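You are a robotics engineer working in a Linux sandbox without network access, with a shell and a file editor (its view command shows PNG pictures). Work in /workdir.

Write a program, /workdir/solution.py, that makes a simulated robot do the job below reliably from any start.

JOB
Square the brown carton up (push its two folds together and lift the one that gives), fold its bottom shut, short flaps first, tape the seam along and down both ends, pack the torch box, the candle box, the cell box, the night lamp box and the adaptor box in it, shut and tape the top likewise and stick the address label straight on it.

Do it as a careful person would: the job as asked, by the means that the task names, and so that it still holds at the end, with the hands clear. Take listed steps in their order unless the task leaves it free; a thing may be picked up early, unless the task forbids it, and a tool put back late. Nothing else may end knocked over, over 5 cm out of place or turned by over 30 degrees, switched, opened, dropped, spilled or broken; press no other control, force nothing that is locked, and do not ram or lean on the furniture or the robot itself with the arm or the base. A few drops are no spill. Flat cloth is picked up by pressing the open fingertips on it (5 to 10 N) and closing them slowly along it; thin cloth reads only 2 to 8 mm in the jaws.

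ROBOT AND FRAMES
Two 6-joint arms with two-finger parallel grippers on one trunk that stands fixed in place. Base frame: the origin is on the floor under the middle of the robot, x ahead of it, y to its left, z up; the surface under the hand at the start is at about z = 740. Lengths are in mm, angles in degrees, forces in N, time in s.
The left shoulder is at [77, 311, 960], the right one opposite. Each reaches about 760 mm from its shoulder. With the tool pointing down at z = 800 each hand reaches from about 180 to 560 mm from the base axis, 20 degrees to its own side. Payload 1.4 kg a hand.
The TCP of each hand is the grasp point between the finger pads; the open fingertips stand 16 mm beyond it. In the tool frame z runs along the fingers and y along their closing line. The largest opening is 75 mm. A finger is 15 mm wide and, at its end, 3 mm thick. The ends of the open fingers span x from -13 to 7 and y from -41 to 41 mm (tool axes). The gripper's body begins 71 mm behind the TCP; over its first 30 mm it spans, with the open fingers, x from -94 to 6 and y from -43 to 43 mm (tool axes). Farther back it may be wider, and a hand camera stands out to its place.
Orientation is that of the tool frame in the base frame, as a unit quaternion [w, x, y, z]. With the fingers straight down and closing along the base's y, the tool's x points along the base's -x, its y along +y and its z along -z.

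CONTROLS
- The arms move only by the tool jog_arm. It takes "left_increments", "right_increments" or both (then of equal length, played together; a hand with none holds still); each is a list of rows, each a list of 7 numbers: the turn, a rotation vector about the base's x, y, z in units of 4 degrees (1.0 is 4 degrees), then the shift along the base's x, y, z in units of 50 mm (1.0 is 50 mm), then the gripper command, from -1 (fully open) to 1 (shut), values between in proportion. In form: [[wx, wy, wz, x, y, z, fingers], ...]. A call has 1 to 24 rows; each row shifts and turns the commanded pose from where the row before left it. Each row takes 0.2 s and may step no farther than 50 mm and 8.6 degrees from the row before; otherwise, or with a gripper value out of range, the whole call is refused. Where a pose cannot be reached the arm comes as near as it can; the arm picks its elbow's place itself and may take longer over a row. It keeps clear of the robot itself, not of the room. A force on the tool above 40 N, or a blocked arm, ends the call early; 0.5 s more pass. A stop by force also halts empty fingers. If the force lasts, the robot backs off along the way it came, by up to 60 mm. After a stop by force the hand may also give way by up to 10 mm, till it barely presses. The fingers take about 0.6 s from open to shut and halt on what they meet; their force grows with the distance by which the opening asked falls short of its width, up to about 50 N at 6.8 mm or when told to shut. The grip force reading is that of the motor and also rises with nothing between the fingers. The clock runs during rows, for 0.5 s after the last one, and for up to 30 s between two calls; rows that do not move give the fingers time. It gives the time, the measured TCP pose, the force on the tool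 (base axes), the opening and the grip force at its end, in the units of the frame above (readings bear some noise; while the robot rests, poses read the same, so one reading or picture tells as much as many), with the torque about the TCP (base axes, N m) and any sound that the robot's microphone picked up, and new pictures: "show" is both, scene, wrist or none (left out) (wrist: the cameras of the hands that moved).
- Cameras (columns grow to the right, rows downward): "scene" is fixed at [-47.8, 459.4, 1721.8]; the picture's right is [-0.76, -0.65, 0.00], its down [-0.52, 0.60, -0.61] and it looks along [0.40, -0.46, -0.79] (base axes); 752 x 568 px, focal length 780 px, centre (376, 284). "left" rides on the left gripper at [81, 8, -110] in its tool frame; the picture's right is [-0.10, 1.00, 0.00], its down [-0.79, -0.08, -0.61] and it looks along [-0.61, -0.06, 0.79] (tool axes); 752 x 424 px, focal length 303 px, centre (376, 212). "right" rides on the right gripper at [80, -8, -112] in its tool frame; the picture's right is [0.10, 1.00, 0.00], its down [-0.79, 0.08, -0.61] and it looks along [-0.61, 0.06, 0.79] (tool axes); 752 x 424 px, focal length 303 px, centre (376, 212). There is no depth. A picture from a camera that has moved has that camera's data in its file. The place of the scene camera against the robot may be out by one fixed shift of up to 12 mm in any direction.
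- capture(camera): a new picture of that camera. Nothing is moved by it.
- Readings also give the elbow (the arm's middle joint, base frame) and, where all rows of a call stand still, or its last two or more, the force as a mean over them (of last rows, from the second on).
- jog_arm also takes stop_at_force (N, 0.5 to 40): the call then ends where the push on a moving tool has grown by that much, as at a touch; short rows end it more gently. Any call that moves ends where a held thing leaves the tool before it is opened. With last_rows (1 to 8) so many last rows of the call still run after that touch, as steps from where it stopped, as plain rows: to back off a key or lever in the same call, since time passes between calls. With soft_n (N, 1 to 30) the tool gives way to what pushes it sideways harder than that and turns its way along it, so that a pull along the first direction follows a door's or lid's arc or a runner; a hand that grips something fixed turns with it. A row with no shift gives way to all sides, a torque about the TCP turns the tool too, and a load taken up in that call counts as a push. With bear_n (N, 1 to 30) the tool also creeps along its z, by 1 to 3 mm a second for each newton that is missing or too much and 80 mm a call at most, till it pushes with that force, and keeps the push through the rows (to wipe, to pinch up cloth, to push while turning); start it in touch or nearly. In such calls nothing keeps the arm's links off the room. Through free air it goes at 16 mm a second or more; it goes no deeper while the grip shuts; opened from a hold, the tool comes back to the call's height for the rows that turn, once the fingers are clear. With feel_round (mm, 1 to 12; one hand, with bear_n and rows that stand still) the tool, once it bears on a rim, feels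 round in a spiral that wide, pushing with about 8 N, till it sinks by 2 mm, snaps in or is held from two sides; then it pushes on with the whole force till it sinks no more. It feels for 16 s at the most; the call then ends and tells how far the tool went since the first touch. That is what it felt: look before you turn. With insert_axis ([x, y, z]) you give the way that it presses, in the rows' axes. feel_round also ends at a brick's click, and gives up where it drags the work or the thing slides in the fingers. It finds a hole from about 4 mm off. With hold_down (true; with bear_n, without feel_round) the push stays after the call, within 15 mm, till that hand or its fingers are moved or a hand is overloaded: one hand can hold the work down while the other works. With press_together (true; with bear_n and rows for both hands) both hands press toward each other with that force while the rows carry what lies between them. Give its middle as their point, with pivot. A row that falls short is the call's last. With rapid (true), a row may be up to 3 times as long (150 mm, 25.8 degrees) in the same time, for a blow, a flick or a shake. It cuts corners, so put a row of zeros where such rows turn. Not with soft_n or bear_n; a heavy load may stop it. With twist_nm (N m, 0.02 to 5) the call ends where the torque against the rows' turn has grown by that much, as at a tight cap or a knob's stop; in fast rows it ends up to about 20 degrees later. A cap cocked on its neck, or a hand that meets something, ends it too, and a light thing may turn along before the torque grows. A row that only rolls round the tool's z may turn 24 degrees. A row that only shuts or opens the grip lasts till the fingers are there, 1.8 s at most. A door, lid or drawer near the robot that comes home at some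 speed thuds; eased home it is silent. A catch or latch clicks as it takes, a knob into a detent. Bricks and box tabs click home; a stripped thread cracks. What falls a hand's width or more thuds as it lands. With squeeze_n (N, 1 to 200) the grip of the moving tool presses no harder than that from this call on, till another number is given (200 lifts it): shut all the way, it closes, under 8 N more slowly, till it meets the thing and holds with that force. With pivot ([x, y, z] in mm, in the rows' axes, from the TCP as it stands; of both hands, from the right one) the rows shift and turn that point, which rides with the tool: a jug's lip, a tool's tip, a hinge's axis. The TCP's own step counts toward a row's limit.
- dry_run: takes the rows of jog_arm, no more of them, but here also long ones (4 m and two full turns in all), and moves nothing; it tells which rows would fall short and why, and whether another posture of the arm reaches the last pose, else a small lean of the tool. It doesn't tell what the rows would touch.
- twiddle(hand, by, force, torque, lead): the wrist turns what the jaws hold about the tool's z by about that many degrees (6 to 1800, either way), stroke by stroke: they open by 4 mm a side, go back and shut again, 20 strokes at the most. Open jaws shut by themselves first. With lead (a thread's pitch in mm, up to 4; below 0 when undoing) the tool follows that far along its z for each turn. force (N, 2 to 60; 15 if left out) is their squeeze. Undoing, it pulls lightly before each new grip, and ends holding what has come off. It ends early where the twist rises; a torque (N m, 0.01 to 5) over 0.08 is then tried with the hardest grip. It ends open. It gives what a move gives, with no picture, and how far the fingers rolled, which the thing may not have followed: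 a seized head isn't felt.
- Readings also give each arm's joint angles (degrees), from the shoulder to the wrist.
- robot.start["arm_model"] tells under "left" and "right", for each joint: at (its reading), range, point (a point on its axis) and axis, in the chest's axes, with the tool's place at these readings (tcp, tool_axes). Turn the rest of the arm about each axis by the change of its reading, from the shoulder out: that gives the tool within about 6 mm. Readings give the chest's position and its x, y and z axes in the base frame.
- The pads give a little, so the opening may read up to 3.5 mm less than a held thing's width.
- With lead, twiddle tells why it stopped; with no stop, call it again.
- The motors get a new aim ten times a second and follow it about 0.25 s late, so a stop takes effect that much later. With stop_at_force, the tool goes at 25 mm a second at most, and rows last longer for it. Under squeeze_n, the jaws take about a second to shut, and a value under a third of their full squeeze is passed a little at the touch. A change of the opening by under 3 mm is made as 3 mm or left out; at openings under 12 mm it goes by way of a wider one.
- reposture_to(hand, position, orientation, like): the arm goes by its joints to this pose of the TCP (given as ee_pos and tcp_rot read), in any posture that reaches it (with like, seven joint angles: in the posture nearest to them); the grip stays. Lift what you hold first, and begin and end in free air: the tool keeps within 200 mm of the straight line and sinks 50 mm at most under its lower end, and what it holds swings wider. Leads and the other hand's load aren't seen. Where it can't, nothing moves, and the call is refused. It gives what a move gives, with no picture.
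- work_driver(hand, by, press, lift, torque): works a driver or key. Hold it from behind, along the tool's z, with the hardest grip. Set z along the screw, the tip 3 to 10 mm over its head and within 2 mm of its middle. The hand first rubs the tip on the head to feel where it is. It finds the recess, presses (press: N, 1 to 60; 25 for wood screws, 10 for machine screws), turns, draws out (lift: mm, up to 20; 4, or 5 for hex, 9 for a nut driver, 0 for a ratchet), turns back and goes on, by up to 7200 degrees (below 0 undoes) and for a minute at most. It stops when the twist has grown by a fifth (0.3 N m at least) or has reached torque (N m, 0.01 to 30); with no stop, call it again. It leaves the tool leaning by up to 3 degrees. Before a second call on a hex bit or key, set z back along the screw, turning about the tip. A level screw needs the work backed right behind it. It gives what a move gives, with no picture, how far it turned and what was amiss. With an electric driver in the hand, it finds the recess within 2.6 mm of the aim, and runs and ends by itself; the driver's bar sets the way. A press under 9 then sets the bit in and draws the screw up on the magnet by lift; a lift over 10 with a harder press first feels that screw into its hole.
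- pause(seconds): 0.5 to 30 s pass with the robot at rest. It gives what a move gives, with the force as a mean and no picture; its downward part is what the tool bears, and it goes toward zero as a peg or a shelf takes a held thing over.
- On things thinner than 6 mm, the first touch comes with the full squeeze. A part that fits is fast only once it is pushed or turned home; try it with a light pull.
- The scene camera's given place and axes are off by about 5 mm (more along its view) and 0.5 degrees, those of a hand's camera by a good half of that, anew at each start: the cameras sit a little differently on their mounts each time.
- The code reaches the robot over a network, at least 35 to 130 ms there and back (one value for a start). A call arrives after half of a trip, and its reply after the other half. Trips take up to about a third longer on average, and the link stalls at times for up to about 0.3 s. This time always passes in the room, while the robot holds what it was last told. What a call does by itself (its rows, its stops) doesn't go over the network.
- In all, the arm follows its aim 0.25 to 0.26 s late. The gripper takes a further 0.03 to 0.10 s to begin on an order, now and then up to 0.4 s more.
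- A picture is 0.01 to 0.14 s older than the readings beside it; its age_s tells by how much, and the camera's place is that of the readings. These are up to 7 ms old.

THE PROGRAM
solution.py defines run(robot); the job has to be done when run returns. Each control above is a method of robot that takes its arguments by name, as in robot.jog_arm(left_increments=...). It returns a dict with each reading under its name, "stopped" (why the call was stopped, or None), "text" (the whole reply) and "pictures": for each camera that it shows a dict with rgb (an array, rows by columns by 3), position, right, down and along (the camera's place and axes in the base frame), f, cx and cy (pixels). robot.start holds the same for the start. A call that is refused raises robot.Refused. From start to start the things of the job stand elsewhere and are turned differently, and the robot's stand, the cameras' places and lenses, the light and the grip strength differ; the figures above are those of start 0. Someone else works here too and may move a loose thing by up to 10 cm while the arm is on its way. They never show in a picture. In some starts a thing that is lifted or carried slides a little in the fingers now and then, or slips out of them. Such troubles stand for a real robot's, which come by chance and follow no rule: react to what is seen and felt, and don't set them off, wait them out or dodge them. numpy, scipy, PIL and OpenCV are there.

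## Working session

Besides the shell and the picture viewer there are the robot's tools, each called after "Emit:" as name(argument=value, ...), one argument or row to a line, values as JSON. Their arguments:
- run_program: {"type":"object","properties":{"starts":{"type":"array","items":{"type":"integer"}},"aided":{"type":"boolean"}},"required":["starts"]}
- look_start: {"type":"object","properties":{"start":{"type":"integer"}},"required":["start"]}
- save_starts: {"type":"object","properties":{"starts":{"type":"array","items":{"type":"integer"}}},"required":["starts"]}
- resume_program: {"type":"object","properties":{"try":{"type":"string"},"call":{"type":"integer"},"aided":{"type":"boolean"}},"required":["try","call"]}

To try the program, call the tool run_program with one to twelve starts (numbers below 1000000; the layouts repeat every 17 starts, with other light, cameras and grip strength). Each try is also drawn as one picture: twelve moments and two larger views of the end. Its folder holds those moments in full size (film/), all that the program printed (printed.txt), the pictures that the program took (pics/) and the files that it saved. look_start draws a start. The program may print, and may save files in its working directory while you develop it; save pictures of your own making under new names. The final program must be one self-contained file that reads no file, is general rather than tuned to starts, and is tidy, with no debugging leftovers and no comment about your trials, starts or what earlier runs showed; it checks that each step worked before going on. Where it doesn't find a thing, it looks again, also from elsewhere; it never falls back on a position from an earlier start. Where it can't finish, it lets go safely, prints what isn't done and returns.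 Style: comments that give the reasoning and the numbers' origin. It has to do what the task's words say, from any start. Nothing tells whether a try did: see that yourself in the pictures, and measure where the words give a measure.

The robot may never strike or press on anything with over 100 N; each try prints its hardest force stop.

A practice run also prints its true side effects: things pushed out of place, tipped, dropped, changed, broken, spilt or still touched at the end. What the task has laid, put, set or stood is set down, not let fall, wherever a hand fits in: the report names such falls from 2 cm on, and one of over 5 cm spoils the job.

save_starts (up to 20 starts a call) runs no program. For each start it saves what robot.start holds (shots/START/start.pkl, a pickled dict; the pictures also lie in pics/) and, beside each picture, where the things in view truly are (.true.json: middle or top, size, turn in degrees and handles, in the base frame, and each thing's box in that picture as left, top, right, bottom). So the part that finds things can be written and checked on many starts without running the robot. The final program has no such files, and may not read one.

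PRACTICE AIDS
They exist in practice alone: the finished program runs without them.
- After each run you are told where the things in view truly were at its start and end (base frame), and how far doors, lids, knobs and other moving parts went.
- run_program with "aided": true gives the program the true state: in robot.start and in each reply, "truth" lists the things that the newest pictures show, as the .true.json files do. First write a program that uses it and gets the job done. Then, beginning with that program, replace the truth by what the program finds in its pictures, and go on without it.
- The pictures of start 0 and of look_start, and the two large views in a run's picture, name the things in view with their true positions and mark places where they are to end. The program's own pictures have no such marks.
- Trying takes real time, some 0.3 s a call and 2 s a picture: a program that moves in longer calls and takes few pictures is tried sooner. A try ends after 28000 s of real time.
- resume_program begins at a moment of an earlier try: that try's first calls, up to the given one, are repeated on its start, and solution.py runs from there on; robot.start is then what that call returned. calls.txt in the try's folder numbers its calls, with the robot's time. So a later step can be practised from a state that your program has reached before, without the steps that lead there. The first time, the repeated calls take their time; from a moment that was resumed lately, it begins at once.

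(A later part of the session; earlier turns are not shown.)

```bash
cd /workdir; cat src/f_vision.py src/g_watch.py
```

```text
# ---------------------------------------------------------------------------------------------
# Seeing. A thing is first found roughly by its colour; then its outline is laid on the edges in
# the pictures. The same fit measures the errors of the joints' readings and the cameras' mounts.
# ---------------------------------------------------------------------------------------------


def above(value, level, width):
    return 0.5 + 0.5 * np.tanh((value - level) / width)


# How likely a pixel has a colour, from log(red / green), log(green / blue) and log(brightness),
# each less that of the grey table, which takes out the light's and the camera's cast.
COLOURS = {
    "brown": lambda u, v, w: above(u, 0.17, 0.06) * above(v, 0.25, 0.1) * above(-u, -0.6, 0.1),
    "orange": lambda u, v, w: above(u, 0.5, 0.15) * above(v, 0.3, 0.2),
    "yellow": lambda u, v, w: above(v - 2 * np.abs(u - 0.04), 0.3, 0.08),
    "red": lambda u, v, w: above(u - v, 0.45, 0.2),
    "green": lambda u, v, w: above(-u, 0.12, 0.1) * above(v, 0.15, 0.1),
    "blue": lambda u, v, w: above(-u - v, 0.35, 0.2) * above(-v, 0.05, 0.08),
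    "white": lambda u, v, w: above(w, 0.35, 0.25) * above(-u - v, -0.45, 0.12),
    "grey": lambda u, v, w: above(-np.abs(u + v), -0.15, 0.05) * above(-np.abs(w), -0.45, 0.15),
    "black": lambda u, v, w: above(-w, 0.6, 0.35),
}
# How far a camera's mount may be out (shift, turn), and for a hand's camera also the base of its
# arm (shift, turn) and the readings of the six joints; after the robot's description.
MOUNT, BASE, JOINTS = slice(0, 6), slice(6, 12), slice(12, 18)
HAND_ERRORS = np.repeat([2.0, 0.3, 8.0, 0.6, 2.0, 2.5], 3)
CAMERA_ERRORS = {"left": HAND_ERRORS, "right": HAND_ERRORS, "scene": np.repeat([8, 0.5, 0, 0, 0, 0], 3)}
JITTER = np.repeat([0.8, 0.2], 3)       # what the play in the joints adds from picture to picture


def sample(image, pixels):
    flat = pixels.reshape(-1, pixels.shape[-2], 2).astype(np.float32)
    return cv2.remap(image, flat, None, cv2.INTER_LINEAR).reshape(pixels.shape[:-1] + image.shape[2:])


def depth_along(eye, rays, blocks):
    """How far each ray (of length 1) runs before it meets one of the blocks."""
    depth = np.full(rays.shape[:-1], np.inf)
    for pose, half in blocks:
        start, way = place(inverse(pose), eye), rays @ pose[:3, :3] + 1e-12
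        a, b = (-half - start) / way, (half - start) / way
        enter, leave = np.minimum(a, b).max(-1), np.maximum(a, b).min(-1)
        depth = np.where((enter < leave) & (enter > 0), np.minimum(depth, enter), depth)
    return depth


class Camera:
    def __init__(self, name):
        self.name = name
        self.errors = np.zeros(18)      # as in CAMERA_ERRORS
        self.grey = None                # the table's colour to this camera
        self.mount = None               # its pose on its hand


class View:
    """A picture, and how the arms stood when it was taken."""

    def __init__(self, camera, picture, arms):
        self.camera, self.focal, self.centre = camera, picture["f"], vec(picture["cx"], picture["cy"]) - 0.5
        self.mount = shift(picture["position"])
        self.mount[:3, :3] = np.transpose([picture[axis] for axis in ("right", "down", "along")])
        if camera.name in arms:
            self.mount = inverse(arms[camera.name].reading) @ self.mount
        self.arms = {hand: (arm.q - arm.offset, arm.width, arm) for hand, arm in arms.items()}
        # The 10 grey levels keep the grain in dark places from counting as colour.
        self.rgb = cv2.GaussianBlur(np.float32(picture["rgb"]), (0, 0), 0.8)
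        red, green, blue = cv2.split(np.log(self.rgb + 10))
        self.shades = cv2.merge([red - green, green - blue, (red + green + blue) / 3])
        self.maps = {}
        self.aim()

    def pose_with(self, errors):
        name = self.camera.name
        pose = self.mount @ twist(errors[MOUNT])
        if name in HANDS:
            pose = Linkage(name, errors[BASE]).tool_pose(self.arms[name][0] + errors[JOINTS]) @ pose
        return pose

    def aim(self):
        """Work out where the camera was, and which pixels the arms leave free."""
        self.pose = self.pose_with(self.camera.errors)
        self.free = np.ones(self.shades.shape[:2], np.float32)
        balls = [move_balls(inverse(self.pose), fill(BODY[:1], 40) + (0, 0, 0, 12))]
        for hand, (q, width, arm) in self.arms.items():
            if hand == self.camera.name:
                balls.append(move_balls(inverse(self.mount), hand_balls(width)[:-7] + (0, 0, 0, 3)))
            else:
                balls.append(move_balls(inverse(self.pose), arm.balls(q + arm.offset, width) + (0, 0, 0, 18)))
        for x, y, z, radius in np.vstack(balls):
            if z > radius:
                middle = np.int32(self.centre + vec(x, y) * self.focal / z)
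                cv2.circle(self.free, middle.tolist(), int(self.focal * radius / z), 0, -1)

    def project(self, points, pose=None):
        local = place_all(inverse(self.pose if pose is None else pose), points)
        return self.centre + self.focal * local[..., :2] / np.maximum(local[..., 2:], 1)

    def table_shades(self):
        """The shades of the pixels that are neither coloured nor the robot's, on the table."""
        pixels = self.project(vec(*np.meshgrid(np.arange(330, 620, 8), np.arange(-480, 300, 8)), TABLE))
        shades = sample(self.shades, pixels)[sample(self.free, pixels) > 0.99]
        return shades[np.abs(shades[:, 0] + shades[:, 1]) < 0.35]

    def colour(self, name):
        if name not in self.maps:
            self.maps[name] = COLOURS[name](*cv2.split(self.shades - np.float32(self.camera.grey)))
        return self.maps[name]


def find(thing, views, reach, turn, allowed=lambda poses: 1):
    """The thing, moved over the table to where its colours show on it but not round it."""
    looks, middle, marks = thing.but(skin=thing.marks or thing.skin).looks(), origin(thing.pose), []
    for colour in dict(looks):
        blocks = [b for c, b in looks if c == colour]
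        inside = fill(blocks, min(50, max(b[1].max() for b in blocks) / 3))[:, :3] - middle
        centre, size, angle = cv2.minAreaRect(np.float32(corners(blocks) - middle)[:, :2].copy())
        frame = cv2.boxPoints((centre, np.add(size, 24), angle))
        ring = np.linspace(frame, np.roll(frame, 1, 0), 8, endpoint=False).reshape(-1, 2)
        beside = np.argmax(inside[:, 2] - 3 * norm(ring[:, None] - inside[:, :2]), 1)
        ring = vec(*ring.T, inside[beside, 2])      # as high as the thing is next to it
        inside = np.random.default_rng(0).permutation(inside)[:80]
        weights = np.r_[np.ones(len(inside)) / len(inside), -0.8 * np.ones(len(ring)) / len(ring)]
        maps = [cv2.blur(cv2.merge([view.colour(colour) * view.free, view.free]), (5, 5)) for view in views]
        marks.append((np.vstack([inside, ring]), weights, maps))

    def moves(rows):
        return shift(middle) @ shift(rows[..., 0], rows[..., 1], 0) @ rz(rows[..., 2])

    def merit(rows):
        total = 0
        for points, weights, maps in marks:
            points = place_all(moves(rows), points)
            sums = sum(sample(m, view.project(points)) for m, view in zip(maps, views))
            total = total + sums[..., 0] / (sums[..., 1] + 1) @ weights    # a mean over who sees it
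        return total * allowed(moves(rows) @ shift(-middle) @ thing.pose)

    most = np.r_[np.broadcast_to(reach, 2), turn]
    row, _ = search(merit, -most, most, int(300 + most[0] * most[1] / 50), 6)
    close = np.minimum(most, (40, 40, 90))
    row, _ = search(merit, row - close, row + close, 300, 9)
    return thing.but(pose=moves(row) @ shift(-middle) @ thing.pose)


class Outline:
    """Points on the outline of a thing in one view, and the edges that cross near each."""

    def __init__(self, thing, view, others, reach):
        self.view, eye, looks = view, origin(view.pose), thing.looks()
        rows = []       # (frame's number, point, tangent, outward) in that frame
        for number, (_, (pose, half)) in enumerate(looks):
            seen_from = place(inverse(pose), eye)
            for along, a, b, i, j in [(k, (k + 1) % 3, (k + 2) % 3, i, j)
                                      for k in range(3) for i in (-1, 1) for j in (-1, 1)]:
                # An edge is on the outline where just one of its two faces is turned to the camera.
                if half[along] > 5 and (i * seen_from[a] > half[a]) != (j * seen_from[b] > half[b]):
                    tangent, outward = np.eye(3)[along], i * np.eye(3)[a] + j * np.eye(3)[b]
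                    for t in np.linspace(3 - half[along], half[along] - 3, int(2 + half[along] ** 0.6)):
                        rows.append(np.r_[number, outward * half + t * tangent, tangent, outward])
        for middle, radius in thing.rims:
            if place(inverse(thing.pose), eye)[2] > middle[2] + 20:
                for turned in rz(np.linspace(0, 360, int(6 + radius / 2), endpoint=False)):
                    rows.append(np.r_[-1, middle + radius * turned[:3, 0], turned[:3, 1], turned[:3, 0]])
        rows = np.reshape(rows, (-1, 10))
        self.numbers, self.local = rows[:, 0].astype(int), rows[:, 1:4]
        frames, points = self.frames(thing)[self.numbers], self.points(self.frames(thing))
        across = unit(np.cross(points - eye, rotate(frames, rows[:, 4:7])))
        across *= np.sign((across * rotate(frames, rows[:, 7:])).sum(-1))[:, None]

        def behind(step, blocks):
            return depth_along(eye, unit(points + step * across - eye), blocks) - norm(points - eye)

        # An edge in front of the thing itself counts if it stands well off it, and off the outline.
        close, wide = (behind(step, [b for _, b in looks]) for step in (0.7, 7))
        outer = np.isinf(close) & (self.numbers >= 0)
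        inner = (close > 12) & (wide > 12) & np.isfinite(wide) | (self.numbers < 0)
        pixels = view.project(points)
        tangents = unit(view.project(points + rotate(frames, rows[:, 4:7])) - pixels)
        normals = tangents[:, ::-1] * (1, -1)
        normals *= np.sign(((view.project(points + across) - pixels) * normals).sum(-1))[:, None]
        keep = (outer & np.isinf(wide) | inner & ~outer) & (behind(1, others) > -3)
        keep &= sample(view.free, pixels[:, None] + normals[:, None] * [[-4], [4]]).min(-1) > 0.99
        self.numbers, self.local, self.pixels, self.normals = (
            a[keep] for a in (self.numbers, self.local, pixels, normals))
        if keep.any():
            self.scan(tangents[keep], outer[keep], np.array([c for c, _ in looks])[self.numbers],
                      int(3 + reach * view.focal / norm(points - eye).mean()), min(0.4, 2 / reach))

    def scan(self, tangents, outer, colours, reach, stray):
        """Across each point: where the picture changes most (`at`, in pixels) and how clearly.

        An edge where the thing's colour does not end counts by `stray` only."""
        steps = np.arange(-reach - 3, reach + 4)
        line = self.pixels[:, None] + self.normals[:, None] * steps[:, None]
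        shades, rgb = (sum(sample(image, line + t * tangents[:, None]) for t in (-2, 0, 2)) / 3
                       for image in (self.view.shades, self.view.rgb))
        change = norm(rgb[:, 2:] - rgb[:, :-2])
        before, here, after = change[:, 1:-3], change[:, 2:-2], change[:, 3:-1]
        self.at = steps[3:-3] + 0.5 * (after - before) / np.maximum(2 * here - before - after, 1e-6)
        # Brightness counts for less than colour, since shadows change it too.
        contrast = norm((shades[:, 4:-2] - shades[:, 2:-4]) * (1, 1, 0.4))
        free = sample(self.view.free, line) > 0.99
        self.clear = (here >= before) * (here > after) * free[:, :-6] * free[:, 6:] / (1 + 0.01 / (contrast**2 + 1e-9))
        for colour in set(colours[outer]):
            has = sample(self.view.colour(colour), line)
            right = outer & (colours == colour)
            self.clear[right] *= (stray + 1.2 * has[:, :-6] * (1 - has[:, 6:]))[right]

    @staticmethod
    def frames(thing):
        return np.array([pose for _, (pose, _) in thing.looks()] + [thing.pose])

    def points(self, frames):
        return place(frames[self.numbers], self.local)

    def offsets(self, frames, pose):
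        """By how many pixels the points move outward, with the thing and the camera placed so."""
        return ((self.view.project(self.points(frames), pose) - self.pixels) * self.normals).sum(-1)

    def match(self, offsets, blur):
        """The edge that each point is drawn to, and how surely (0 to 1) there is one."""
        pull = self.clear * np.exp(-0.5 * np.minimum(((self.at - offsets[:, None]) / blur) ** 2, 50))
        total = pull.sum(-1) + 1e-9
        return (pull * self.at).sum(-1) / total, total / (total + 0.15)


def fit_once(things, freedoms, views, others, reach, calibrate):
    """Move the things' outlines onto the edges within `reach` mm of them.

    The unknowns, each in units of how far it may be out, are the things' freedoms, a jitter for
    each view and, to calibrate, the cameras' errors. The outlines are linear in them."""
    cameras = list(dict.fromkeys(v.camera for v in views)) if calibrate else []
    ends = np.cumsum([0] + [len(f) for f in freedoms] + [6] * len(views) + [18] * len(cameras))
    columns = {id(key): slice(a, b) for key, a, b in zip(things + views + cameras, ends, ends[1:])}
    tiny, outlines, expected = 0.01, [], np.zeros(ends[-1])
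    for camera in cameras:
        expected[columns[id(camera)]] = -camera.errors / np.maximum(CAMERA_ERRORS[camera.name], 1e-9)
    for thing, freedom in zip(things, freedoms):
        frames = Outline.frames(thing)
        nudged = [Outline.frames(thing.varied(by)) if by.any() else frames for by in tiny * np.diag(freedom)]
        hiding = list(others) + [b for t in things if t is not thing for b in t.blocks()]
        for view in views:
            line = Outline(thing, view, hiding, reach)
            if len(line.pixels) < 5:
                continue
            line.thing, line.slopes = thing, np.zeros((ends[-1], len(line.pixels)))
            line.slopes[columns[id(thing)]] = [line.offsets(f, view.pose) / tiny for f in nudged]
            line.slopes[columns[id(view)]] = [line.offsets(frames, view.pose @ twist(by)) / tiny
                                              for by in tiny * np.diag(JITTER)]
            if calibrate:
                line.slopes[columns[id(view.camera)]] = [
                    line.offsets(frames, view.pose_with(view.camera.errors + by)) / tiny
                    for by in tiny * np.diag(CAMERA_ERRORS[view.camera.name])]
            outlines.append(line)
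    unknowns = np.zeros(ends[-1])
    for share in np.linspace(1, 0, 14):
        normal, right = np.eye(ends[-1]), expected.copy()
        for line in outlines:
            widest = line.at.shape[1] / 4
            blur = max(1.0, widest / 5) ** (1 - share) * widest ** share
            edge, sure = line.match(unknowns @ line.slopes, blur)
            normal += (line.slopes * sure) @ line.slopes.T / (1 + blur) ** 2
            right += (line.slopes * sure) @ edge / (1 + blur) ** 2
        unknowns = np.linalg.solve(normal, right)
    for camera in cameras:
        camera.errors = camera.errors + unknowns[columns[id(camera)]] * CAMERA_ERRORS[camera.name]
    for view in views if calibrate else ():
        view.aim()
    for view in views: view.jitter = unknowns[columns[id(view)]] * JITTER  # DEBUG
    fit_once.lines = [(l, unknowns @ l.slopes) for l in outlines]  # DEBUG
    doubts, fitted = np.sqrt(np.diag(inverse(normal))), []
    for thing, freedom in zip(things, freedoms):
        hits = [line.match(unknowns @ line.slopes, 1.2)[1] > 0.4 for line in outlines if line.thing is thing]
        fitted.append(thing.varied(unknowns[columns[id(thing)]] * freedom))
        fitted[-1].proof = np.concatenate(hits + [[False] * 5]).mean()  # the share of it that showed
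        fitted[-1].doubt = doubts[columns[id(thing)]] * freedom
    return fitted


def fit(things, freedoms, views, others=(), reaches=(14, 4), calibrate=False):
    for reach in reaches:
        things = fit_once(things, freedoms, views, others, reach, calibrate)
    return things


# ---------------------------------------------------------------------------------------------
# Keeping track of things. All are found once; each is measured again just before it is touched.
# ---------------------------------------------------------------------------------------------

# Joint angles from which a hand sees the table. Each joint varies widely, so its error shows.
SURVEY = ((-10, 0, 75, 75, 100, -65), (10, 15, 60, 70, 85, -95), (60, -15, 120, 65, 130, -90),
          (65, 15, 85, 70, 120, -100), (65, 0, 100, 70, 145, 0), (45, 10, 70, 75, 80, 75),
          (65, 20, 75, 55, 105, 105), (0, 20, 95, 45, 30, 100), (-20, -5, 105, 55, 25, 90))
REST = (-15, -10, 90, 70, 90, 0)        # high up and to the side
# Until the table has been seen, the arms keep above all that could stand on it or beside it.
UNSEEN = [block((500, 0, 790), (700, 1600, 120)), block((760, 0, 880), (400, 1600, 280)),
          block((500, 720, 830), (700, 400, 200)), block((500, -780, 850), (700, 400, 300))]
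SLIDES = vec(50, 50, 0, 0, 0, 20)       # how a thing on the table may differ from what is expected
PROVEN = 0.62                           # a wrongly placed outline meets edges along half of it at most


def carton_freedom(corner=6.0, flaps=6.0, tilt=0.7):
    return np.r_[50, 50, 2 * tilt, tilt, tilt, 20, corner, np.broadcast_to(flaps, 4), [4 * tilt] * 4]


FLAT = carton_freedom(0, 0, 0)


class Watcher(Planner):
    """A planner that learns from pictures where the things are."""

    def __init__(self, robot):
        super().__init__(robot)
        self.cameras = {name: Camera(name) for name in CAMERA_ERRORS}

    def view(self, name):
        view = View(self.cameras[name], self.robot.capture(camera=name)["pictures"][name], self.arm)
        self.cameras[name].mount = view.mount
        return view

    def rest(self, *hands):
        for hand in hands:
            if np.abs(self.arm[hand].q - REST).max() > 5:
                self.travel(hand, self.arm[hand].tool_pose(REST))

    def table_margin(self, points):
        """How far all of the points lie inside the table's edges."""
        local = place_all(inverse(self.things["table"].pose), points)
        return (TABLE_SIZE / 2 - np.abs(local))[..., :2].min((-1, -2))

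    def tour(self):
        self.things = {"unseen": Thing(np.eye(4), UNSEEN)}
        self.rest(*HANDS)
        views = []
        for hand in HANDS:
            for q in SURVEY:
                self.travel(hand, self.arm[hand].tool_pose(q), opening=0)
                views.append(self.view(hand))
            self.rest(hand)
        return views + [self.view("scene")]

    def calibrate(self, names, views, reaches):
        """Measure these things together with the errors of the arms and cameras."""
        things = fit([self.things[name] for name in names], [FLAT] + [SLIDES] * (len(names) - 1),
                     views, self.blocks("table", *names), reaches, calibrate=True)
        self.things.update(zip(names, things))
        for hand, arm in self.arm.items():
            errors = self.cameras[hand].errors
            arm.base, arm.offset = Linkage(hand, errors[BASE]).base, errors[JOINTS]

    def survey(self):
        """Find everything. The flat carton, large and of known size, serves as a calibration chart."""
        views = self.tour()
        for camera in self.cameras.values():
            camera.grey = np.median(np.vstack([v.table_shades() for v in views if v.camera is camera]), 0)
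        flat = Carton(np.eye(4)).lying(shift(400, 0, TABLE), 2.0)
        self.things = {"carton": find(flat, views, (220, 300), 60)}
        self.calibrate(["carton"], views, (60, 25, 8, 4))
        tables = [find(table_at(shift(570, y, TABLE)), views, (170, 120), 6) for y in (-280, -100, 80)]
        self.things["table"] = max((fit([table], [SLIDES], views, BODY, (20, 5))[0] for table in tables),
                                   key=lambda table: table.proof)
        table = self.things["table"].pose @ shift(0, 0, -TABLE)
        wanted = {"gun": gun_at(table @ shift(0, 0, GUN_LEVEL)),
                  "feeder": feeder_at(table @ shift(0, 0, LABEL_LEVEL)),
                  "board": board_at(table @ shift(0, 0, BOARD_LEVEL))}
        wanted.update({name: box_at(name, table @ shift(0, 0, TABLE + size[2] / 2))
                       for name, size in BOXES.items()})
        for name, thing in wanted.items():
            self.things[name] = self.locate(name, [thing], views, SLIDES, TABLE_SIZE[:2] / 2,
                                            90 if name in BOXES else 45)
        self.calibrate(["carton"] + [name for name in ("gun", "feeder", *BOXES)
                                     if self.things[name].proof > PROVEN], views, (6, 4))
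        missing = [name for name, thing in self.things.items() if thing.proof < 0.5 and name != "table"]
        if missing:
            raise Trouble("not found: " + ", ".join(missing))

    def locate(self, name, guesses, views, freedom, reach, turn):
        """The best fitting of the guesses, taken as they are or moved to where their colour shows."""
        others, found, tried = self.blocks(name, "table"), [], []

        def untried(poses):
            return gaps(vec(*origin(poses).T, 0), others + tried) > 10

        if np.max(reach) < 200:
            found = [fit([guess], [freedom], views, others, (20, 7, 4))[0] for guess in guesses]
        for enough in (0.85, 0.75, PROVEN, PROVEN):
            if max([thing.proof for thing in found], default=0) < enough:
                rough = [find(guess, views, reach, turn, untried) for guess in guesses]
                tried += [block(origin(thing.pose), (30, 30, 30)) for thing in rough]
                found += [fit([thing], [freedom], views, others, (30, 10, 4))[0] for thing in rough]
        return max(found, key=lambda thing: thing.proof)

    def in_sight(self, hand, tools, opening, points, blocks):
        """The share of the points that the hand's camera would see from each of the tool poses."""
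        mount = self.cameras[hand].mount
        eyes = origin(tools @ mount)[..., None, :]
        rays, distances = unit(points - eyes), norm(points - eyes)
        local = rays @ (tools @ mount)[..., :3, :3]
        seen = (np.abs(local[..., :2]) < local[..., 2:] * (1.1, 0.62)).all(-1)    # the picture's edges
        seen &= depth_along(eyes, rays, blocks) > distances
        other = sparse(self.balls(OTHER[hand])) + (0, 0, 0, 15)
        for balls in (move_balls(tools, hand_balls(opening)[:-7] + (0, 0, 0, 4)), other):
            centres = balls[..., :3] - eyes
            along = rays @ np.swapaxes(centres, -1, -2)
            aside = (norm(centres) ** 2 - balls[..., 3] ** 2)[..., None, :] - along**2
            seen &= ~((aside < 0) & (along > 0) & (along < distances[..., None])).any(-1)
        return seen.mean(-1)

    def face(self, hand, points, hiding, distance, elsewhere=False):
        """Take a hand to where its camera sees the points, from about that far."""
        arm, blocks, middle = self.arm[hand], self.blocks(), points.mean(0)
        mount = self.cameras[hand].mount
        bearing, eye = atan2(*(middle - origin(arm.base))[1::-1]), origin(arm.pose @ mount)

        def tools(rows):
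            swing, lean, roll, across, down, far = np.moveaxis(rows, -1, 0)
            target = place(mount, unit(vec(across, down, 1)) * far[..., None] * distance)
            return shift(middle) @ rz(bearing + swing) @ ry(-lean) @ DOWN @ rz(roll) @ shift(-target)

        def risk(rows):
            poses = tools(rows)
            cost = (1 - self.in_sight(hand, poses, FULL_OPENING, points, hiding)) ** 2
            cost += 0.3 * (rows[:, 5] - 1) ** 2 + 0.03 * norm(arm.joints(poses)[0] - arm.q) / 60
            cost += elsewhere * np.exp(-norm(origin(poses @ mount) - eye) / 80)
            return 0.3 * cost + self.risk({hand: poses}, FULL_OPENING, blocks, margin=15)

        row = choose(risk, (-70, -10, -100, -0.6, -0.5, 0.7), (70, 70, 100, 0.6, 0.1, 1.4), "look", 200, 4)
        self.travel(hand, tools(row), opening=FULL_OPENING)

    def glance(self, name, cameras, freedom=SLIDES, guesses=(), reach=130, turn=45):
        """Measure a thing from where the cameras are now. False if it doesn't show well enough."""
        views = [self.view(camera) for camera in cameras]
        thing = self.locate(name, [self.things[name], *guesses], views, freedom, reach, turn)
        good = thing.proof > PROVEN and thing.doubt[:2].max() < 3
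        judge(self, name, thing)  # DEBUG
        if good:
            self.things[name] = thing
        return good

    def hover(self, hand, name, pose_for, opening=FULL_OPENING):
        """Go to a pose next to a thing, and make sure that nobody has moved it meanwhile."""
        before = self.things[name]
        self.travel(hand, pose_for(before), opening=opening)
        if not self.glance(name, [hand, "scene"]):
            raise Trouble("the %s is not where it was" % name)
        if norm(corners(self.things[name].blocks()) - corners(before.blocks())).max() > 15:
            raise Trouble("the %s has been moved" % name)

    def check_hold(self, hand, cameras):
        """Measure how the held thing sits in the fingers, where it may have slid."""
        arm, views = self.arm[hand], [self.view(camera) for camera in cameras]
        thing, = fit([arm.held.but(pose=arm.pose @ arm.held.pose)], [np.repeat([5, 4], 3)], views,
                     self.blocks("table"), (20, 8, 4))
        log("  held", arm.holds, origin(inverse(arm.pose @ arm.held.pose) @ thing.pose), rotation_vector(inverse(arm.pose @ arm.held.pose) @ thing.pose), "%.2f" % thing.proof); judge(self, arm.holds, thing)  # DEBUG
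        if thing.proof > PROVEN:
            arm.held.pose = inverse(arm.pose) @ thing.pose

    def look(self, name, hands, freedom=SLIDES, guesses=()):
        """Go and measure a thing. If it isn't where it should be, look from elsewhere and wider."""
        thing, hiding = self.things[name], self.blocks(name, "table")
        points = np.random.default_rng(0).permutation(corners(thing.blocks()))[:24]
        distance = 150 + 0.6 * norm(np.ptp(points, axis=0))
        for again in range(4):
            for hand in hands:
                self.face(hand, points, hiding, distance + 50 * again, elsewhere=again > 0)
            if self.glance(name, (*hands, "scene"), freedom, guesses, 130 + 60 * again**2, 45 + 45 * again):
                return self.things[name]
        raise Trouble("the %s can't be found" % name)
```

```bash
cd /workdir; cat src/h_carton.py | head -250
```

```text
# ---------------------------------------------------------------------------------------------
# Squaring the carton up. It lies flat on one long wall. Folds in line only jam when pushed
# together, so the left hand pins the lower layer while the right pushes the other fold toward it
# and lifts it. At first only a ledge of that layer shows; a second pass gets a better hold of it.
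# A row is the left hand's (lean, tilt, place), the right's (lean, pitch, place) and the pin's depth.
# ---------------------------------------------------------------------------------------------

LEDGE = -(DEPTH / 2 + FLAP)     # where the lower long flap ends, 4 mm beyond the short one on it
CAGE = 42.0                     # the opening at which the fingers lie on both sides of a fold
AJAR = 8.0                      # from this angle on, the fingertips fit between the layers
WALL_STOP = 135.0               # creases spring back by a third, so from here to square
SQUARING_BOUNDS = (17, -35, -20, 24, -10, -42, 0), (50, 15, 35, 40, 45, 20, 30)


def pin(bed, row, ahead, height):
    attitude = bed @ ry(-row[..., 0]) @ rx(row[..., 1]) @ rz(-90) @ DOWN
    return touching(attitude, place(bed, vec(LEDGE + ahead, row[..., 2], height)), DOWNWARD)


def cage(bed, row, angle, out=0):
    """The lower fingertip lies on the rising wall, the upper one on the wall that it lifts."""
    lean, pitch, along = np.moveaxis(row[..., 3:6], -1, 0)
    drop, steep = CAGE * sin(lean), max(angle, 55)
    point = vec(along, -LENGTH / 2 - (WIDTH + out) * cos(angle) + drop * cos(steep) / sin(steep),
                np.maximum(0, 2 * CARD + (WIDTH + out) * sin(angle) - drop))
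    spot = vec(10 * np.tanh(pitch / 5) - 3, -CAGE / 2, TIP)
    return bed @ shift(point) @ rx(lean) @ ry(-pitch) @ DOWN @ shift(-spot), spot


def crowding(bot, balls):
    """The risk for a carton that takes up these balls. A box only costs the work of moving it."""
    return nearness(gaps(balls, bot.blocks("carton", *BOXES) + BODY).min(-1), 4) + sum(
        0.15 * above(-gaps(balls, bot.things[name].blocks()).min(-1), -12, 6) for name in BOXES if name in bot.things)


def make_room(bot, balls):
    for name in BOXES:
        if name in bot.things and gaps(balls, bot.things[name].blocks()).min() < 3:
            move_box(bot, name, balls)


def sweep(carton):
    """Balls that fill what the carton takes up while it is squared, in the frame of its bed."""
    return np.vstack([fill(carton.lying(np.eye(4), angle).blocks(), spacing)
                      for angle, spacing in ((2, 60), (45, 250), (90, 250), (WALL_STOP, 250))])


def squaring_risk(bot, bed, start, rows):
    others, openings, ajar = bot.blocks("carton"), {"left": 0, "right": CAGE}, start > AJAR
    best, play = ((35, 0, 10, 35, 0, -30, 25), (15, 30, 40, 6, 20, 25, 6)) if ajar else (
        (17, 0, 20, 36, 0, -35, 0), (2, 15, 20, 5, 20, 20, 30))
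    total = 0.02 * (((rows[:, :7] - best) / play) ** 2).sum(-1)
    for angle in np.linspace(start, WALL_STOP if ajar else 55, 5 if ajar else 3):
        tools = {"left": pin(bed, rows, rows[:, 6] if ajar else -12 * (angle == start), CARD)[0],
                 "right": cage(bed, rows, angle, 22 * (angle == start))[0]}
        walls = [(bed @ pose, half) for pose, half
                 in bot.things["carton"].lying(np.eye(4), angle).blocks([(RIGHT, UPPER)])]
        total = total + 0.7 * bot.risk(tools, openings, others, walls)
        total = total + ajar * nearness(gaps(move_balls(tools["left"], hand_balls(0)), walls).min(-1), 2)
    # Afterwards a hand has to get at the flaps, between them and the robot's deck.
    total = total + nearness(place(bed, (LEDGE, 0, 0))[..., 0] - 242, 10)
    return total + nearness(bot.table_margin(place_all(bed, vec(LEDGE - 12, (-20, 40), 0))), 5)


def slide_carton(bot, goal):
    """Draw the flat carton over the table with the fingertips pressed on its middle."""
    carton, others = bot.things["carton"], bot.blocks("carton")
    bed = carton.bed()

    def touch(row, share):
        frame = between(bed, goal, share) @ shift(row[..., 0], -WIDTH / 2, 3 * CARD)
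        return touching(frame @ rz(row[..., 1]) @ ry(-row[..., 2]) @ DOWN, origin(frame), DOWNWARD, FULL_OPENING)

    def risk(hand, rows):
        return (sum(bot.risk({hand: touch(rows, share)[0]}, FULL_OPENING, others, alone=True) for share in (0, 1))
                + 0.05 * ((rows / (50, 200, 20)) ** 2).sum(-1))

    bounds = (-40, -90, 0), (80, 90, 35)
    hand = min(HANDS, key=lambda h: least(partial(risk, h), *bounds)[0])
    row = choose(partial(risk, hand), *bounds, "slide the carton")
    bot.rest(OTHER[hand])
    bot.travel(hand, raised(30) @ touch(row, 0)[0], opening=FULL_OPENING)
    for share, force in ((0, 0), (0, 4), (0.5, 4), (1, 4), (1, 1.5)):
        drag = unit(origin(goal) - origin(bed)) * force * 0.5 * (share > 0)     # card on the table
        bot.move({hand: touch(row, share)[0]}, {hand: (drag + DOWNWARD * force, touch(row, 0)[1])})
        log("   slide", origin(inverse(touch(row, share)[0]) @ bot.arm[hand].pose))  # DEBUG
    bot.move({hand: raised(40) @ touch(row, 1)[0]}, speed=150)
    bot.things["carton"] = carton.lying(goal, carton.corner)


def plan_squaring(bot):
    """The hands' row for the carton where it lies, after sliding it if they have no room there."""
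    low, high = SQUARING_BOUNDS
    for bearable in (0.5, 0.9, 1.5, None):
        carton = bot.look("carton", HANDS, carton_freedom(8, 0, 0))
        bed = carton.bed()

        def beds(rows):
            return bed @ shift(rows[..., 7], rows[..., 8], 0) @ rz(rows[..., 9])

        def risk(rows):
            return (squaring_risk(bot, beds(rows), 2, rows) + 0.05 * norm(rows[:, 7:] / (60, 60, 15))
                    + crowding(bot, move_balls(beds(rows), sweep(carton))))

        here = partial(squaring_risk, bot, bed, carton.corner)
        if carton.corner > AJAR:
            break
        stay = not bearable or least(here, low, high)[0] + crowding(bot, move_balls(bed, sweep(carton))) < bearable
        goal = bed if stay else beds(choose(risk, low + (-140, -140, -30), high + (140, 140, 30), "square up", 600, 10))
        # Boxes are easier to get at now than when the carton stands next to them.
        make_room(bot, np.vstack([move_balls(goal, sweep(carton)), work_place(bot, Carton(np.eye(4)))[1]]))
        if stay:
            break
        slide_carton(bot, goal)
    return choose(here, low, high, "square up")


def pin_ledge(bot, bed, row):
    """Feel for the table, slide in until the upper layer stops the fingertips, and go down.
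    How far down they get tells what they are on. Gives how far ahead they are."""
    def feel(ahead, force):
        pose, spot = pin(bed, row, ahead, 0)
        bot.move({"left": pose}, {"left": (rotate(bed, force), spot)}, 40)
        return place(inverse(bed) @ bot.arm["left"].pose, spot) - (LEDGE, 0, 0)

    bot.settle({"left": pin(bed, row, -12, 8)[0]}, 2.5)
    table, height, edge = feel(-12, (0, 0, -8))[2], 7.0, 0.0
    for _ in range(3):
        bot.move({"left": pin(bed, row, edge - 10, table + height + 3)[0]}, speed=40)
        bot.settle({"left": pin(bed, row, edge - 8, table + height)[0]}, 1.0)
        bot.move({"left": pin(bed, row, edge + 3, table + height)[0]}, speed=20)
        log("  slid", place(inverse(bed) @ bot.arm["left"].pose, pin(bed, row, 0, 0)[1]))  # DEBUG
        reached, _, level = feel(edge + 5, (0.7, 0, -8)) - (0, 0, table)
        log("  pin", table, height, reached, level); peek(bot, "left")  # DEBUG
        if 1.4 < level < 5.2:
            return reached
        bot.move({"left": pin(bed, row, reached, table + 14)[0]}, speed=40)
        height, edge = (height - 2.5, edge) if level > CARD else (height + 2, reached + 5)
    raise Trouble("the lower layer could not be pinned")


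def open_up(bot):
    """One pass: the flat carton is opened a little, and one that is ajar as far as it goes."""
    row = plan_squaring(bot)
    carton, (left, right) = bot.things["carton"], bot.arm.values()
    bed, start, ajar = carton.bed(), carton.corner, carton.corner > AJAR
    last = WALL_STOP if ajar else 55
    bot.rest("right")
    bot.travel("left", pin(bed, row, -18, 30)[0], opening=0)
    bot.travel("right", raised(45) @ cage(bed, row, start, 24)[0], opening=CAGE)
    ahead = row[6] if ajar else pin_ledge(bot, bed, row)
    pinned, tips = pin(bed, row, ahead, CARD)
    if ajar:
        bot.move({"left": [pin(bed, row, -8, 14)[0], pin(bed, row, ahead - 4, 9)[0]]}, learn=0.9)
    # 24 N let the table's friction take the other hand's push. On the ledge, the tips' sloping
    # end would slide off without a push ahead.
    bot.move({"left": pinned, "right": raised(6) @ cage(bed, row, start, 22)[0]},
             {"left": (rotate(bed, (0 if ajar else 4.5, 0, -24)), tips)}, 60)
    level = place(left.pose, tips)[2]
    for out, push in ((20, 0), (0, 2 if ajar else 3.5)):    # flat, the fold is 5 mm off the table
        pose, spot = cage(bed, row, start, out)
        bot.move({"right": pose}, {"right": (rotate(bed, (0, push, 0 if ajar else -3)), spot)}, 50)
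    for angle in np.linspace(start, last, int((last - start) / 13) + 2)[1:]:
        pose, spot = cage(bed, row, angle)
        # 2.5 N along the arc bend the creases; a push down the wall keeps the fold in the fingers.
        push = rotate(bed @ rx(-angle), (0, np.interp(angle, (30, 80), (2.5, 6)), 2.5))
        bot.move({"right": pose}, {"right": (push, spot)}, 50)
        astray = rotate(inverse(bed @ rx(-angle)), place(right.pose, spot) - place(pose, spot))
        log("  ", angle, astray, place(inverse(bed) @ left.pose, tips)); (15 < angle < 28 or angle == last) and peek(bot)  # DEBUG
        if astray[1] > 22 or abs(place(left.pose, tips)[2] - level) > (8 if ajar else 2):
            break
    else:
        bot.wait(5 if ajar else 3)
    rest = angle * (0.6 if ajar else 0.3)
    bot.move({"right": [cage(bed, row, a, 6)[0] for a in np.linspace(angle, rest, 5)[1:]]})
    bot.move({"left": [pin(bed, row, ahead - 2, 8)[0], pin(bed, row, -15, 16)[0], pin(bed, row, -22, 40)[0]],
              "right": [raised(up) @ cage(bed, row, rest, out)[0] for out, up in ((25, 0), (42, 3), (48, 25))]})
    bot.things["carton"] = carton.lying(bed, rest + 3)


def square_up(bot, attempt):
    for _ in range(3):
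        open_up(bot)
        carton = bot.things["carton"]
        if carton.corner > 60:
            guesses = [carton.lying(carton.bed(), angle) for angle in (25, 55)]
            if bot.look("carton", HANDS, carton_freedom(10), guesses).corner > 70:
                return
    raise Trouble("the carton does not stay square")


# ---------------------------------------------------------------------------------------------
# Moving and turning the squared carton.
# ---------------------------------------------------------------------------------------------


def grounded(carton, pose):
    """The pose, raised or lowered until the carton just touches the table."""
    return raised(TABLE - corners(carton.but(pose=pose).blocks())[..., 2].min(-1)) @ pose


def carry_carton(bot, level, goals):
    """Pinch one of the flaps at this end and set the carton down at one of the goals."""
    carton, others = bot.things["carton"], bot.blocks("carton")
    shape = carton.but(pose=np.eye(4))
    rim = fill(shape.blocks(), 110)

    def way(goal, row, share):
        lift = row[..., 3] * min(1, 8 * share, 8 - 8 * share)
        return raised(lift) @ grounded(carton, between(carton.pose, goal, share))

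    def pinch(side, row, out=0, slant=0):
        return (shape.flap(side, level) @ shift(CARD / 2, row[..., 0], FLAP - 10) @ ry(slant) @ rx(row[..., 1])
                @ rz(90 + 180 * np.round(row[..., 2])) @ raised(out) @ DOWN)

    def risk(hand, side, goal, rows):
        total = 0.02 * ((rows / (100, 60, 100, 50, 15)) ** 2).sum(-1)
        for share, out in ((0, 42), (0, 0), (0.2, 0), (0.45, 0), (0.7, 0), (1, 0), (1, 42)):
            at = carton.but(pose=way(goal, rows, share))
            tool = at.pose @ pinch(side, rows, out, rows[:, 4] * (share == 0))
            total = total + 0.5 * bot.risk({hand: tool}, 36 * (share in (0, 1)), others + at.blocks([(side, level)]),
                                           [at.panel(side, level)], alone=True)
            if 0 < share < 1:
                total = total + nearness(gaps(move_balls(at.pose, rim), others + BODY).min(-1), 5)
        return total

    bounds = (-65, -70, 0, 14, 0), (65, 70, 1, 100, 22)
    heights = np.array([origin(carton.flap(side, level))[2] for side in range(4)])
    options = [(hand, side, goal) for hand in HANDS for goal in goals
               for side in np.flatnonzero(heights > heights.max() - 20)]
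    hand, side, goal = min(options, key=lambda option: least(partial(risk, *option), *bounds, 120, 3)[0])
    row = choose(partial(risk, hand, side, goal), *bounds, "carry the carton")
    log("  by", hand, side)  # DEBUG
    bot.rest(OTHER[hand])
    bot.travel(hand, carton.pose @ pinch(side, row, 45, row[4]), opening=45)
    bot.settle({hand: carton.pose @ pinch(side, row, 0, row[4])}, 3)
    if bot.fingers(hand, 0) < 0.5:
        raise Trouble("the flap was missed")
    try:
        bot.move({hand: [way(goal, row, share) @ pinch(side, row) for share in np.linspace(0.2, 0.88, 7)]}, speed=120)
        bot.move({hand: raised(8) @ way(goal, row, 1) @ pinch(side, row)}, learn=0.9)
        bot.move({hand: raised(-2) @ way(goal, row, 1) @ pinch(side, row)}, speed=40)
    finally:
        carton.pose = grounded(carton, bot.arm[hand].pose @ inverse(pinch(side, row)))
    bot.fingers(hand, 36)
    carton.pose = grounded(carton, goal)
    bot.move({hand: carton.pose @ pinch(side, row, 50)}, speed=150)


def tip_over(bot):
```

```bash
cd /workdir; sed -n 250,460p src/h_carton.py; cat src/z_run.py
```

```text
def tip_over(bot):
    """Lay the carton on its far wall. A finger of each hand presses on a long wall; between these
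    two points the carton swings as they lift its near end over the far one."""
    carton, others = bot.things["carton"], bot.blocks("carton")
    start, foot = carton.pose, shift(LENGTH / 2, 0, LEDGE)

    def way(angle, lift=0):
        return raised(lift) @ start @ shift(-TIP_BACK * min(angle / 65, 1), 0, 0) @ foot @ ry(angle) @ inverse(foot)

    def touch(hand, row, angle, lift=0, out=0):
        side, flipped = -MIRROR[hand], np.round(row[..., 3])
        spot = vec(0, side * (1 - 2 * flipped) * FULL_OPENING / 2, TIP)     # the outer finger's pad
        attitude = (shift(-origin(start)) @ start @ ry(row[..., 0] + row[..., 2] * angle / 90)
                    @ rx(-side * row[..., 1]) @ rz(180 * flipped) @ DOWN)
        point = place(way(angle, lift), (20 - LENGTH / 2, side * (WIDTH / 2 + CARD + out), 15))
        return shift(point) @ attitude @ shift(-spot), spot

    def risk(rows):
        total = 0.1 * ((rows[:, [1, 5]] / 30) ** 2 + (rows[:, [2, 6]] / 90 - 1) ** 2).mean(-1)
        for angle in (0, 45, 90):
            tools = {hand: touch(hand, r, angle, 0, 12)[0] for hand, r in zip(HANDS, np.split(rows, 2, -1))}
            total = total + 0.5 * bot.risk(tools, FULL_OPENING, others + carton.but(pose=way(angle)).blocks())
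        return total

    rows = choose(risk, (-80, 10, 0, 0) * 2, (0, 45, 90, 1) * 2, "turn the carton over", 900, 14)
    rows = dict(zip(HANDS, np.split(rows, 2)))

    def poses(*steps):
        return {hand: [touch(hand, row, *step)[0] for step in steps] for hand, row in rows.items()}

    bot.rest("right")
    for hand, (pose,) in poses((0, 30, 20)).items():
        bot.travel(hand, pose, opening=FULL_OPENING)
    bot.settle({hand: pose for hand, (pose,) in poses((0, 0, 10)).items()}, 2.5)
    # The pads bear the carton's 1.1 N at a squeeze of 4 N; under more the soft wrists buckle.
    for steps, borne, speed in (([(0, 0)], 0, 40), ([(10, 0), (20, 0)], 0.3, 40),
                                ([(35, 5), (50, 10), (65, 10)], 0.5, 80), ([(75, 0), (90, -3)], 0, 50)):
        bot.move(poses(*steps), {hand: (rotate(start, (0, 4 * MIRROR[hand], borne)), touch(hand, row, 0)[1])
                                 for hand, row in rows.items()}, speed)
    bot.move(poses((90, 0, 15), (90, 15, 28)))
    bot.things["carton"] = carton.but(pose=way(90))
    if bot.look("carton", HANDS, carton_freedom(3, 2), [carton]).pose[2, 2] > 0.5:
        raise Trouble("the carton did not tip over")


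def turn_over(bot, attempt):
    if bot.look("carton", HANDS, carton_freedom(3, 2)).pose[2, 2] > 0.5:
        tip_over(bot)
    carton = bot.things["carton"]
    upright = Carton(np.eye(4), 180 - carton.corner)
    upright.flaps[LOWER] = 90
    if carton.pose[2, 2] > -0.5:
        carry_carton(bot, LOWER, [cleared_place(bot, upright) @ ry(180)])
    bot.things["carton"] = upright.but(pose=carton.pose @ ry(180))
    bot.look("carton", HANDS, carton_freedom(3))


def stand_up(bot, attempt):
    """Stand the tube, bottom up, where the tape gun can be run over it."""
    if attempt:
        bot.look("carton", HANDS, carton_freedom())
    goal = cleared_place(bot, bot.things["carton"].but(pose=np.eye(4)))
    carry_carton(bot, UPPER, [goal, goal @ rz(180)])
    carton = bot.look("carton", HANDS, carton_freedom())
    if carton.pose[0, 0] < 0:       # the tube is the same after half a turn
        carton.pose, carton.flaps = carton.pose @ rz(180), np.roll(carton.flaps, 2, 1)


# ---------------------------------------------------------------------------------------------
# Folding flaps. A crease that is held for some seconds keeps 0.6 of its bend. A long flap jams
# on a short one that stands up by more than a few degrees.
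# ---------------------------------------------------------------------------------------------

KEPT, OVERFOLD, SHUT = 0.58, 150.0, 89.0


class Pusher:
    """Shut fingertips that fold one flap to the angle `last`. A row is the hand's lean at first
    and at last, its tilt at first and at last, its roll and its place along the flap."""

    def __init__(self, hand, carton, side, last, row):
        self.hand, self.carton, self.side, self.last, self.row = hand, carton, side, last, row
        self.first, self.force = carton.flaps[UPPER, side], 4.0

    def flap(self, angle):
        return self.carton.flap(self.side, UPPER, angle)

    def touch(self, angle, out=0):
        row, flap, share = self.row, self.flap(angle), max(angle, 0) / self.last
        lean, tilt = (row[..., i] + (row[..., i + 1] - row[..., i]) * share for i in (0, 2))
        attitude = self.carton.wall(self.side) @ ry(lean) @ rx(tilt) @ rz(row[..., 4]) @ DOWN
        # Near the flap's edge the push is light; later the tips keep further from slipping off it.
        lever = np.interp(angle, (0, 25, 70, 150), (64, 63, 54, 48))
        return touching(attitude, place(flap, vec(CARD + out, row[..., 5], lever)), -flap[:3, 0])


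def plan_pushers(bot, carton, sides, lasts, places=(0, 0), further=lambda pushers: 0):
    """A pusher for each hand, for two opposite flaps."""
    others, folding = bot.blocks("carton"), [(side, UPPER) for side in sides]
    shanks = np.vstack([FINGER[14:], FINGER[14:] * (1, -1, 1, 1)])

    def pushers(rows):
        return [Pusher(hand, carton, *job) for hand, *job in zip(HANDS, sides, lasts, np.split(rows, 2, -1))]

    def risk(rows):
        both = pushers(rows)
        total = further(both) + 0.01 * ((rows[:, [2, 3, 8, 9]] / 30) ** 2).sum(-1)
        for share, out in ((0, 20), (0.35, 0), (0.65, 0), (1, 0)):
            angles = np.clip(share * max(lasts), [p.first for p in both], lasts)
            now = carton.folded(sides, angles)
            tools = {p.hand: p.touch(angle, out)[0] for p, angle in zip(both, angles)}
            total = total + bot.risk(tools, 0, others + now.blocks(folding), [now.panel(*f) for f in folding])
            for p in both:      # only the very tips are to touch
                total = total + nearness(-tools[p.hand][..., :3, 2] @ now.flap(p.side)[:3, 0] - 0.1, 0.05)
                total = total + nearness(gaps(move_balls(tools[p.hand], shanks), [now.panel(p.side, UPPER)]).min(-1), 2)
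        return total

    low, high = ([value for at in places for value in (*bounds, at + play)]
                 for bounds, play in (((25, -25, -40, -40, -180), -3), ((60, 45, 40, 40, 180), 3)))
    return pushers(choose(risk, low, high, "fold the flaps", 900, 14))


def meet_flaps(bot, pushers):
    for p in pushers:
        bot.travel(p.hand, p.touch(p.first, 25)[0], opening=0)
    bot.settle({p.hand: p.touch(p.first, 3)[0] for p in pushers}, 2.5)


def push_flaps(bot, pushers, angles, weight=2.0):
    """Fold in steps, pushing harder where a flap trails. While the push is still level, a little
    `weight` on the flaps keeps the light carton from sliding."""
    for angle in [a for a in angles if a > min(p.first for p in pushers)]:
        touches = {p.hand: p.touch(angle) for p in pushers}
        down = np.interp(angle, (20, 50), (weight, 0))
        bot.move({hand: pose for hand, (pose, _) in touches.items()},
                 {p.hand: (rotate(p.flap(angle), (-p.force, 0, -down)), touches[p.hand][1]) for p in pushers}, 60)
        for p in pushers:
            pose, spot = touches[p.hand]
            behind = rotate(inverse(p.flap(angle)), place(bot.arm[p.hand].pose, spot) - place(pose, spot))
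            p.force = np.clip(p.force + 0.3 * behind[0], 2, 10)     # a hand gives by 0.3 N a mm
            bot.things["carton"].flaps[UPPER, p.side] = angle
            p.behind = behind  # DEBUG
        log("   ", angle, *[a for p in pushers for a in (p.hand[0], p.behind.round(), p.force)])  # DEBUG
    peek(bot)  # DEBUG


def leave_flaps(bot, pushers, rest):
    """Let the flaps spring back against the fingertips, and lift these off."""
    bot.move({p.hand: [p.touch((p.last + rest) / 2, 3)[0], p.touch(rest, 3)[0], raised(35) @ p.touch(rest, 15)[0]]
              for p in pushers}, speed=100)
    bot.things["carton"].flaps[UPPER, [p.side for p in pushers]] = rest


def fold_bottom(bot, attempt):
    """Each pair of flaps is folded from both sides at once, so that the pushes cancel."""
    carton = bot.look("carton", HANDS, carton_freedom(flaps=15)) if attempt else bot.things["carton"]
    for sides, angles, enough in (((NEAR, FAR), (6, 20, 40, 60, 80, 100, 120, 135, OVERFOLD + 3 * attempt), 80),
                                  ((LEFT, RIGHT), (4, 12, 25, 40, 55, 70, 82, SHUT), 38)):
        if carton.flaps[UPPER, list(sides)].min() < enough:
            pushers = plan_pushers(bot, carton, sides, [angles[-1]] * 2)
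            bot.rest("right")
            meet_flaps(bot, pushers)
            push_flaps(bot, pushers, angles + angles[-1:])
            bot.wait(7 + 5 * attempt)
            leave_flaps(bot, pushers, KEPT * angles[-1])
            carton = bot.look("carton", HANDS, carton_freedom(flaps=15), [carton.folded(sides, 0.7 * enough)])
            if carton.flaps[UPPER, list(sides)].min() < enough:
                raise Trouble("a bottom flap sprang open again")


def fold_top(bot, attempt):
    """The boxes lie under the far flap, so it can't be creased hard enough to stay down. The right
    hand holds it until the left long flap lies on it. 25 N on a flap also hold the carton still."""
    carton = bot.look("carton", HANDS, carton_freedom(3, 15))
    long = plan_pushers(bot, carton.folded((NEAR, FAR), 90), (LEFT, RIGHT), (SHUT, SHUT), (-12, 10))

    def holding(short):
        held = {"right": short[1].touch(98)[0]}
        return sum(bot.risk({"left": long[0].touch(angle, out)[0], **held}, 0, [])
                   + bot.risk(held, 0, [carton.folded([LEFT], angle).panel(LEFT, UPPER)], alone=True)
                   for angle, out in ((0, 25), (60, 0), (SHUT, 0))) / 2

    short = plan_pushers(bot, carton, (NEAR, FAR), (OVERFOLD, 98), (20, -20), holding)
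    bot.rest("right")
    meet_flaps(bot, short)
    push_flaps(bot, short, (6, 20, 40, 60, 80, 96), 1)
    for force in (12, 25):
        bot.press("right", short[1].touch(100), force)
    push_flaps(bot, short[:1], (112, 128, 140, OVERFOLD))
    bot.wait(6)
    leave_flaps(bot, short[:1], KEPT * OVERFOLD)
    meet_flaps(bot, long[:1])
    push_flaps(bot, long[:1], (4, 12, 25, 38, 50, 62, 75, 86), 0.5)
    for force in (11, 22):
        bot.press("left", long[0].touch(90), force)
    leave_flaps(bot, short[1:], 86)
    meet_flaps(bot, long[1:])
    push_flaps(bot, long[1:], (4, 12, 25, 38, 50, 62, 75, SHUT), 0.5)
    bot.wait(6)
    leave_flaps(bot, long, KEPT * SHUT)
    if bot.look("carton", HANDS, carton_freedom(3, 15)).flaps[UPPER].min() < 38:
        raise Trouble("a top flap sprang open again")


# ---------------------------------------------------------------------------------------------
# The job.
# ---------------------------------------------------------------------------------------------

STEPS = [("squaring the carton", square_up, 5), ("standing it up", stand_up, 3),
         ("folding its bottom", fold_bottom, 3), ("taping its bottom", tape_seam, 3),
         ("turning it over", turn_over, 3),
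         *[("packing the " + name, partial(pack_box, name), 4) for name in BOXES],
         ("folding its top", fold_top, 3), ("taping its top", tape_seam, 3),
         ("putting the gun back", return_gun, 3), ("sticking the label on", stick_label, 3)]


def let_go(bot):
    """After a trouble: lay down what is still held, and take both hands out of the work."""
    for hand, arm in bot.arm.items():
        if arm.held and arm.width > 8:
            if arm.holds == "gun":
                put_gun(bot, bot.picked_from)
            else:
                bot.travel(hand, raised(45) @ bot.picked_from @ inverse(arm.held.pose), 150)
                put_box(bot, hand, bot.picked_from, FULL_OPENING)
        elif arm.held:      # it has slipped out, and lies somewhere below
            name = arm.holds
            bot.release(hand)
            bot.things[name].pose = levelled(bot.things[name].pose, origin(bot.picked_from)[2])
        elif arm.width > arm.opening + 1:
            bot.fingers(hand, min(arm.width + 25, FULL_OPENING))
        bot.relax(hand)
        bot.move({hand: [arm.pose, raised(25) @ arm.pose @ raised(-35)]})
    bot.rest(*HANDS)


def perform(bot, step, attempts):
    """Each step begins by looking, so it can be begun again from wherever it went wrong."""
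    for attempt in range(attempts):
        try:
            return step(bot, attempt)
        except Trouble as trouble:
            log("!! TROUBLE", trouble); peek(bot)  # DEBUG
            let_go(bot)
            if attempt == attempts - 1:
                raise


def run(robot):
    bot, left_to_do = Watcher(robot), list(STEPS)
    try:
        bot.survey()
        while left_to_do:
            perform(bot, *left_to_do[0][1:])
            left_to_do.pop(0)
        bot.rest(*HANDS)
    except (Trouble, robot.Refused) as trouble:
        print("Stopped: %s. Not done: %s." % (trouble, "; ".join(name for name, *_ in left_to_do) or "nothing"))
```

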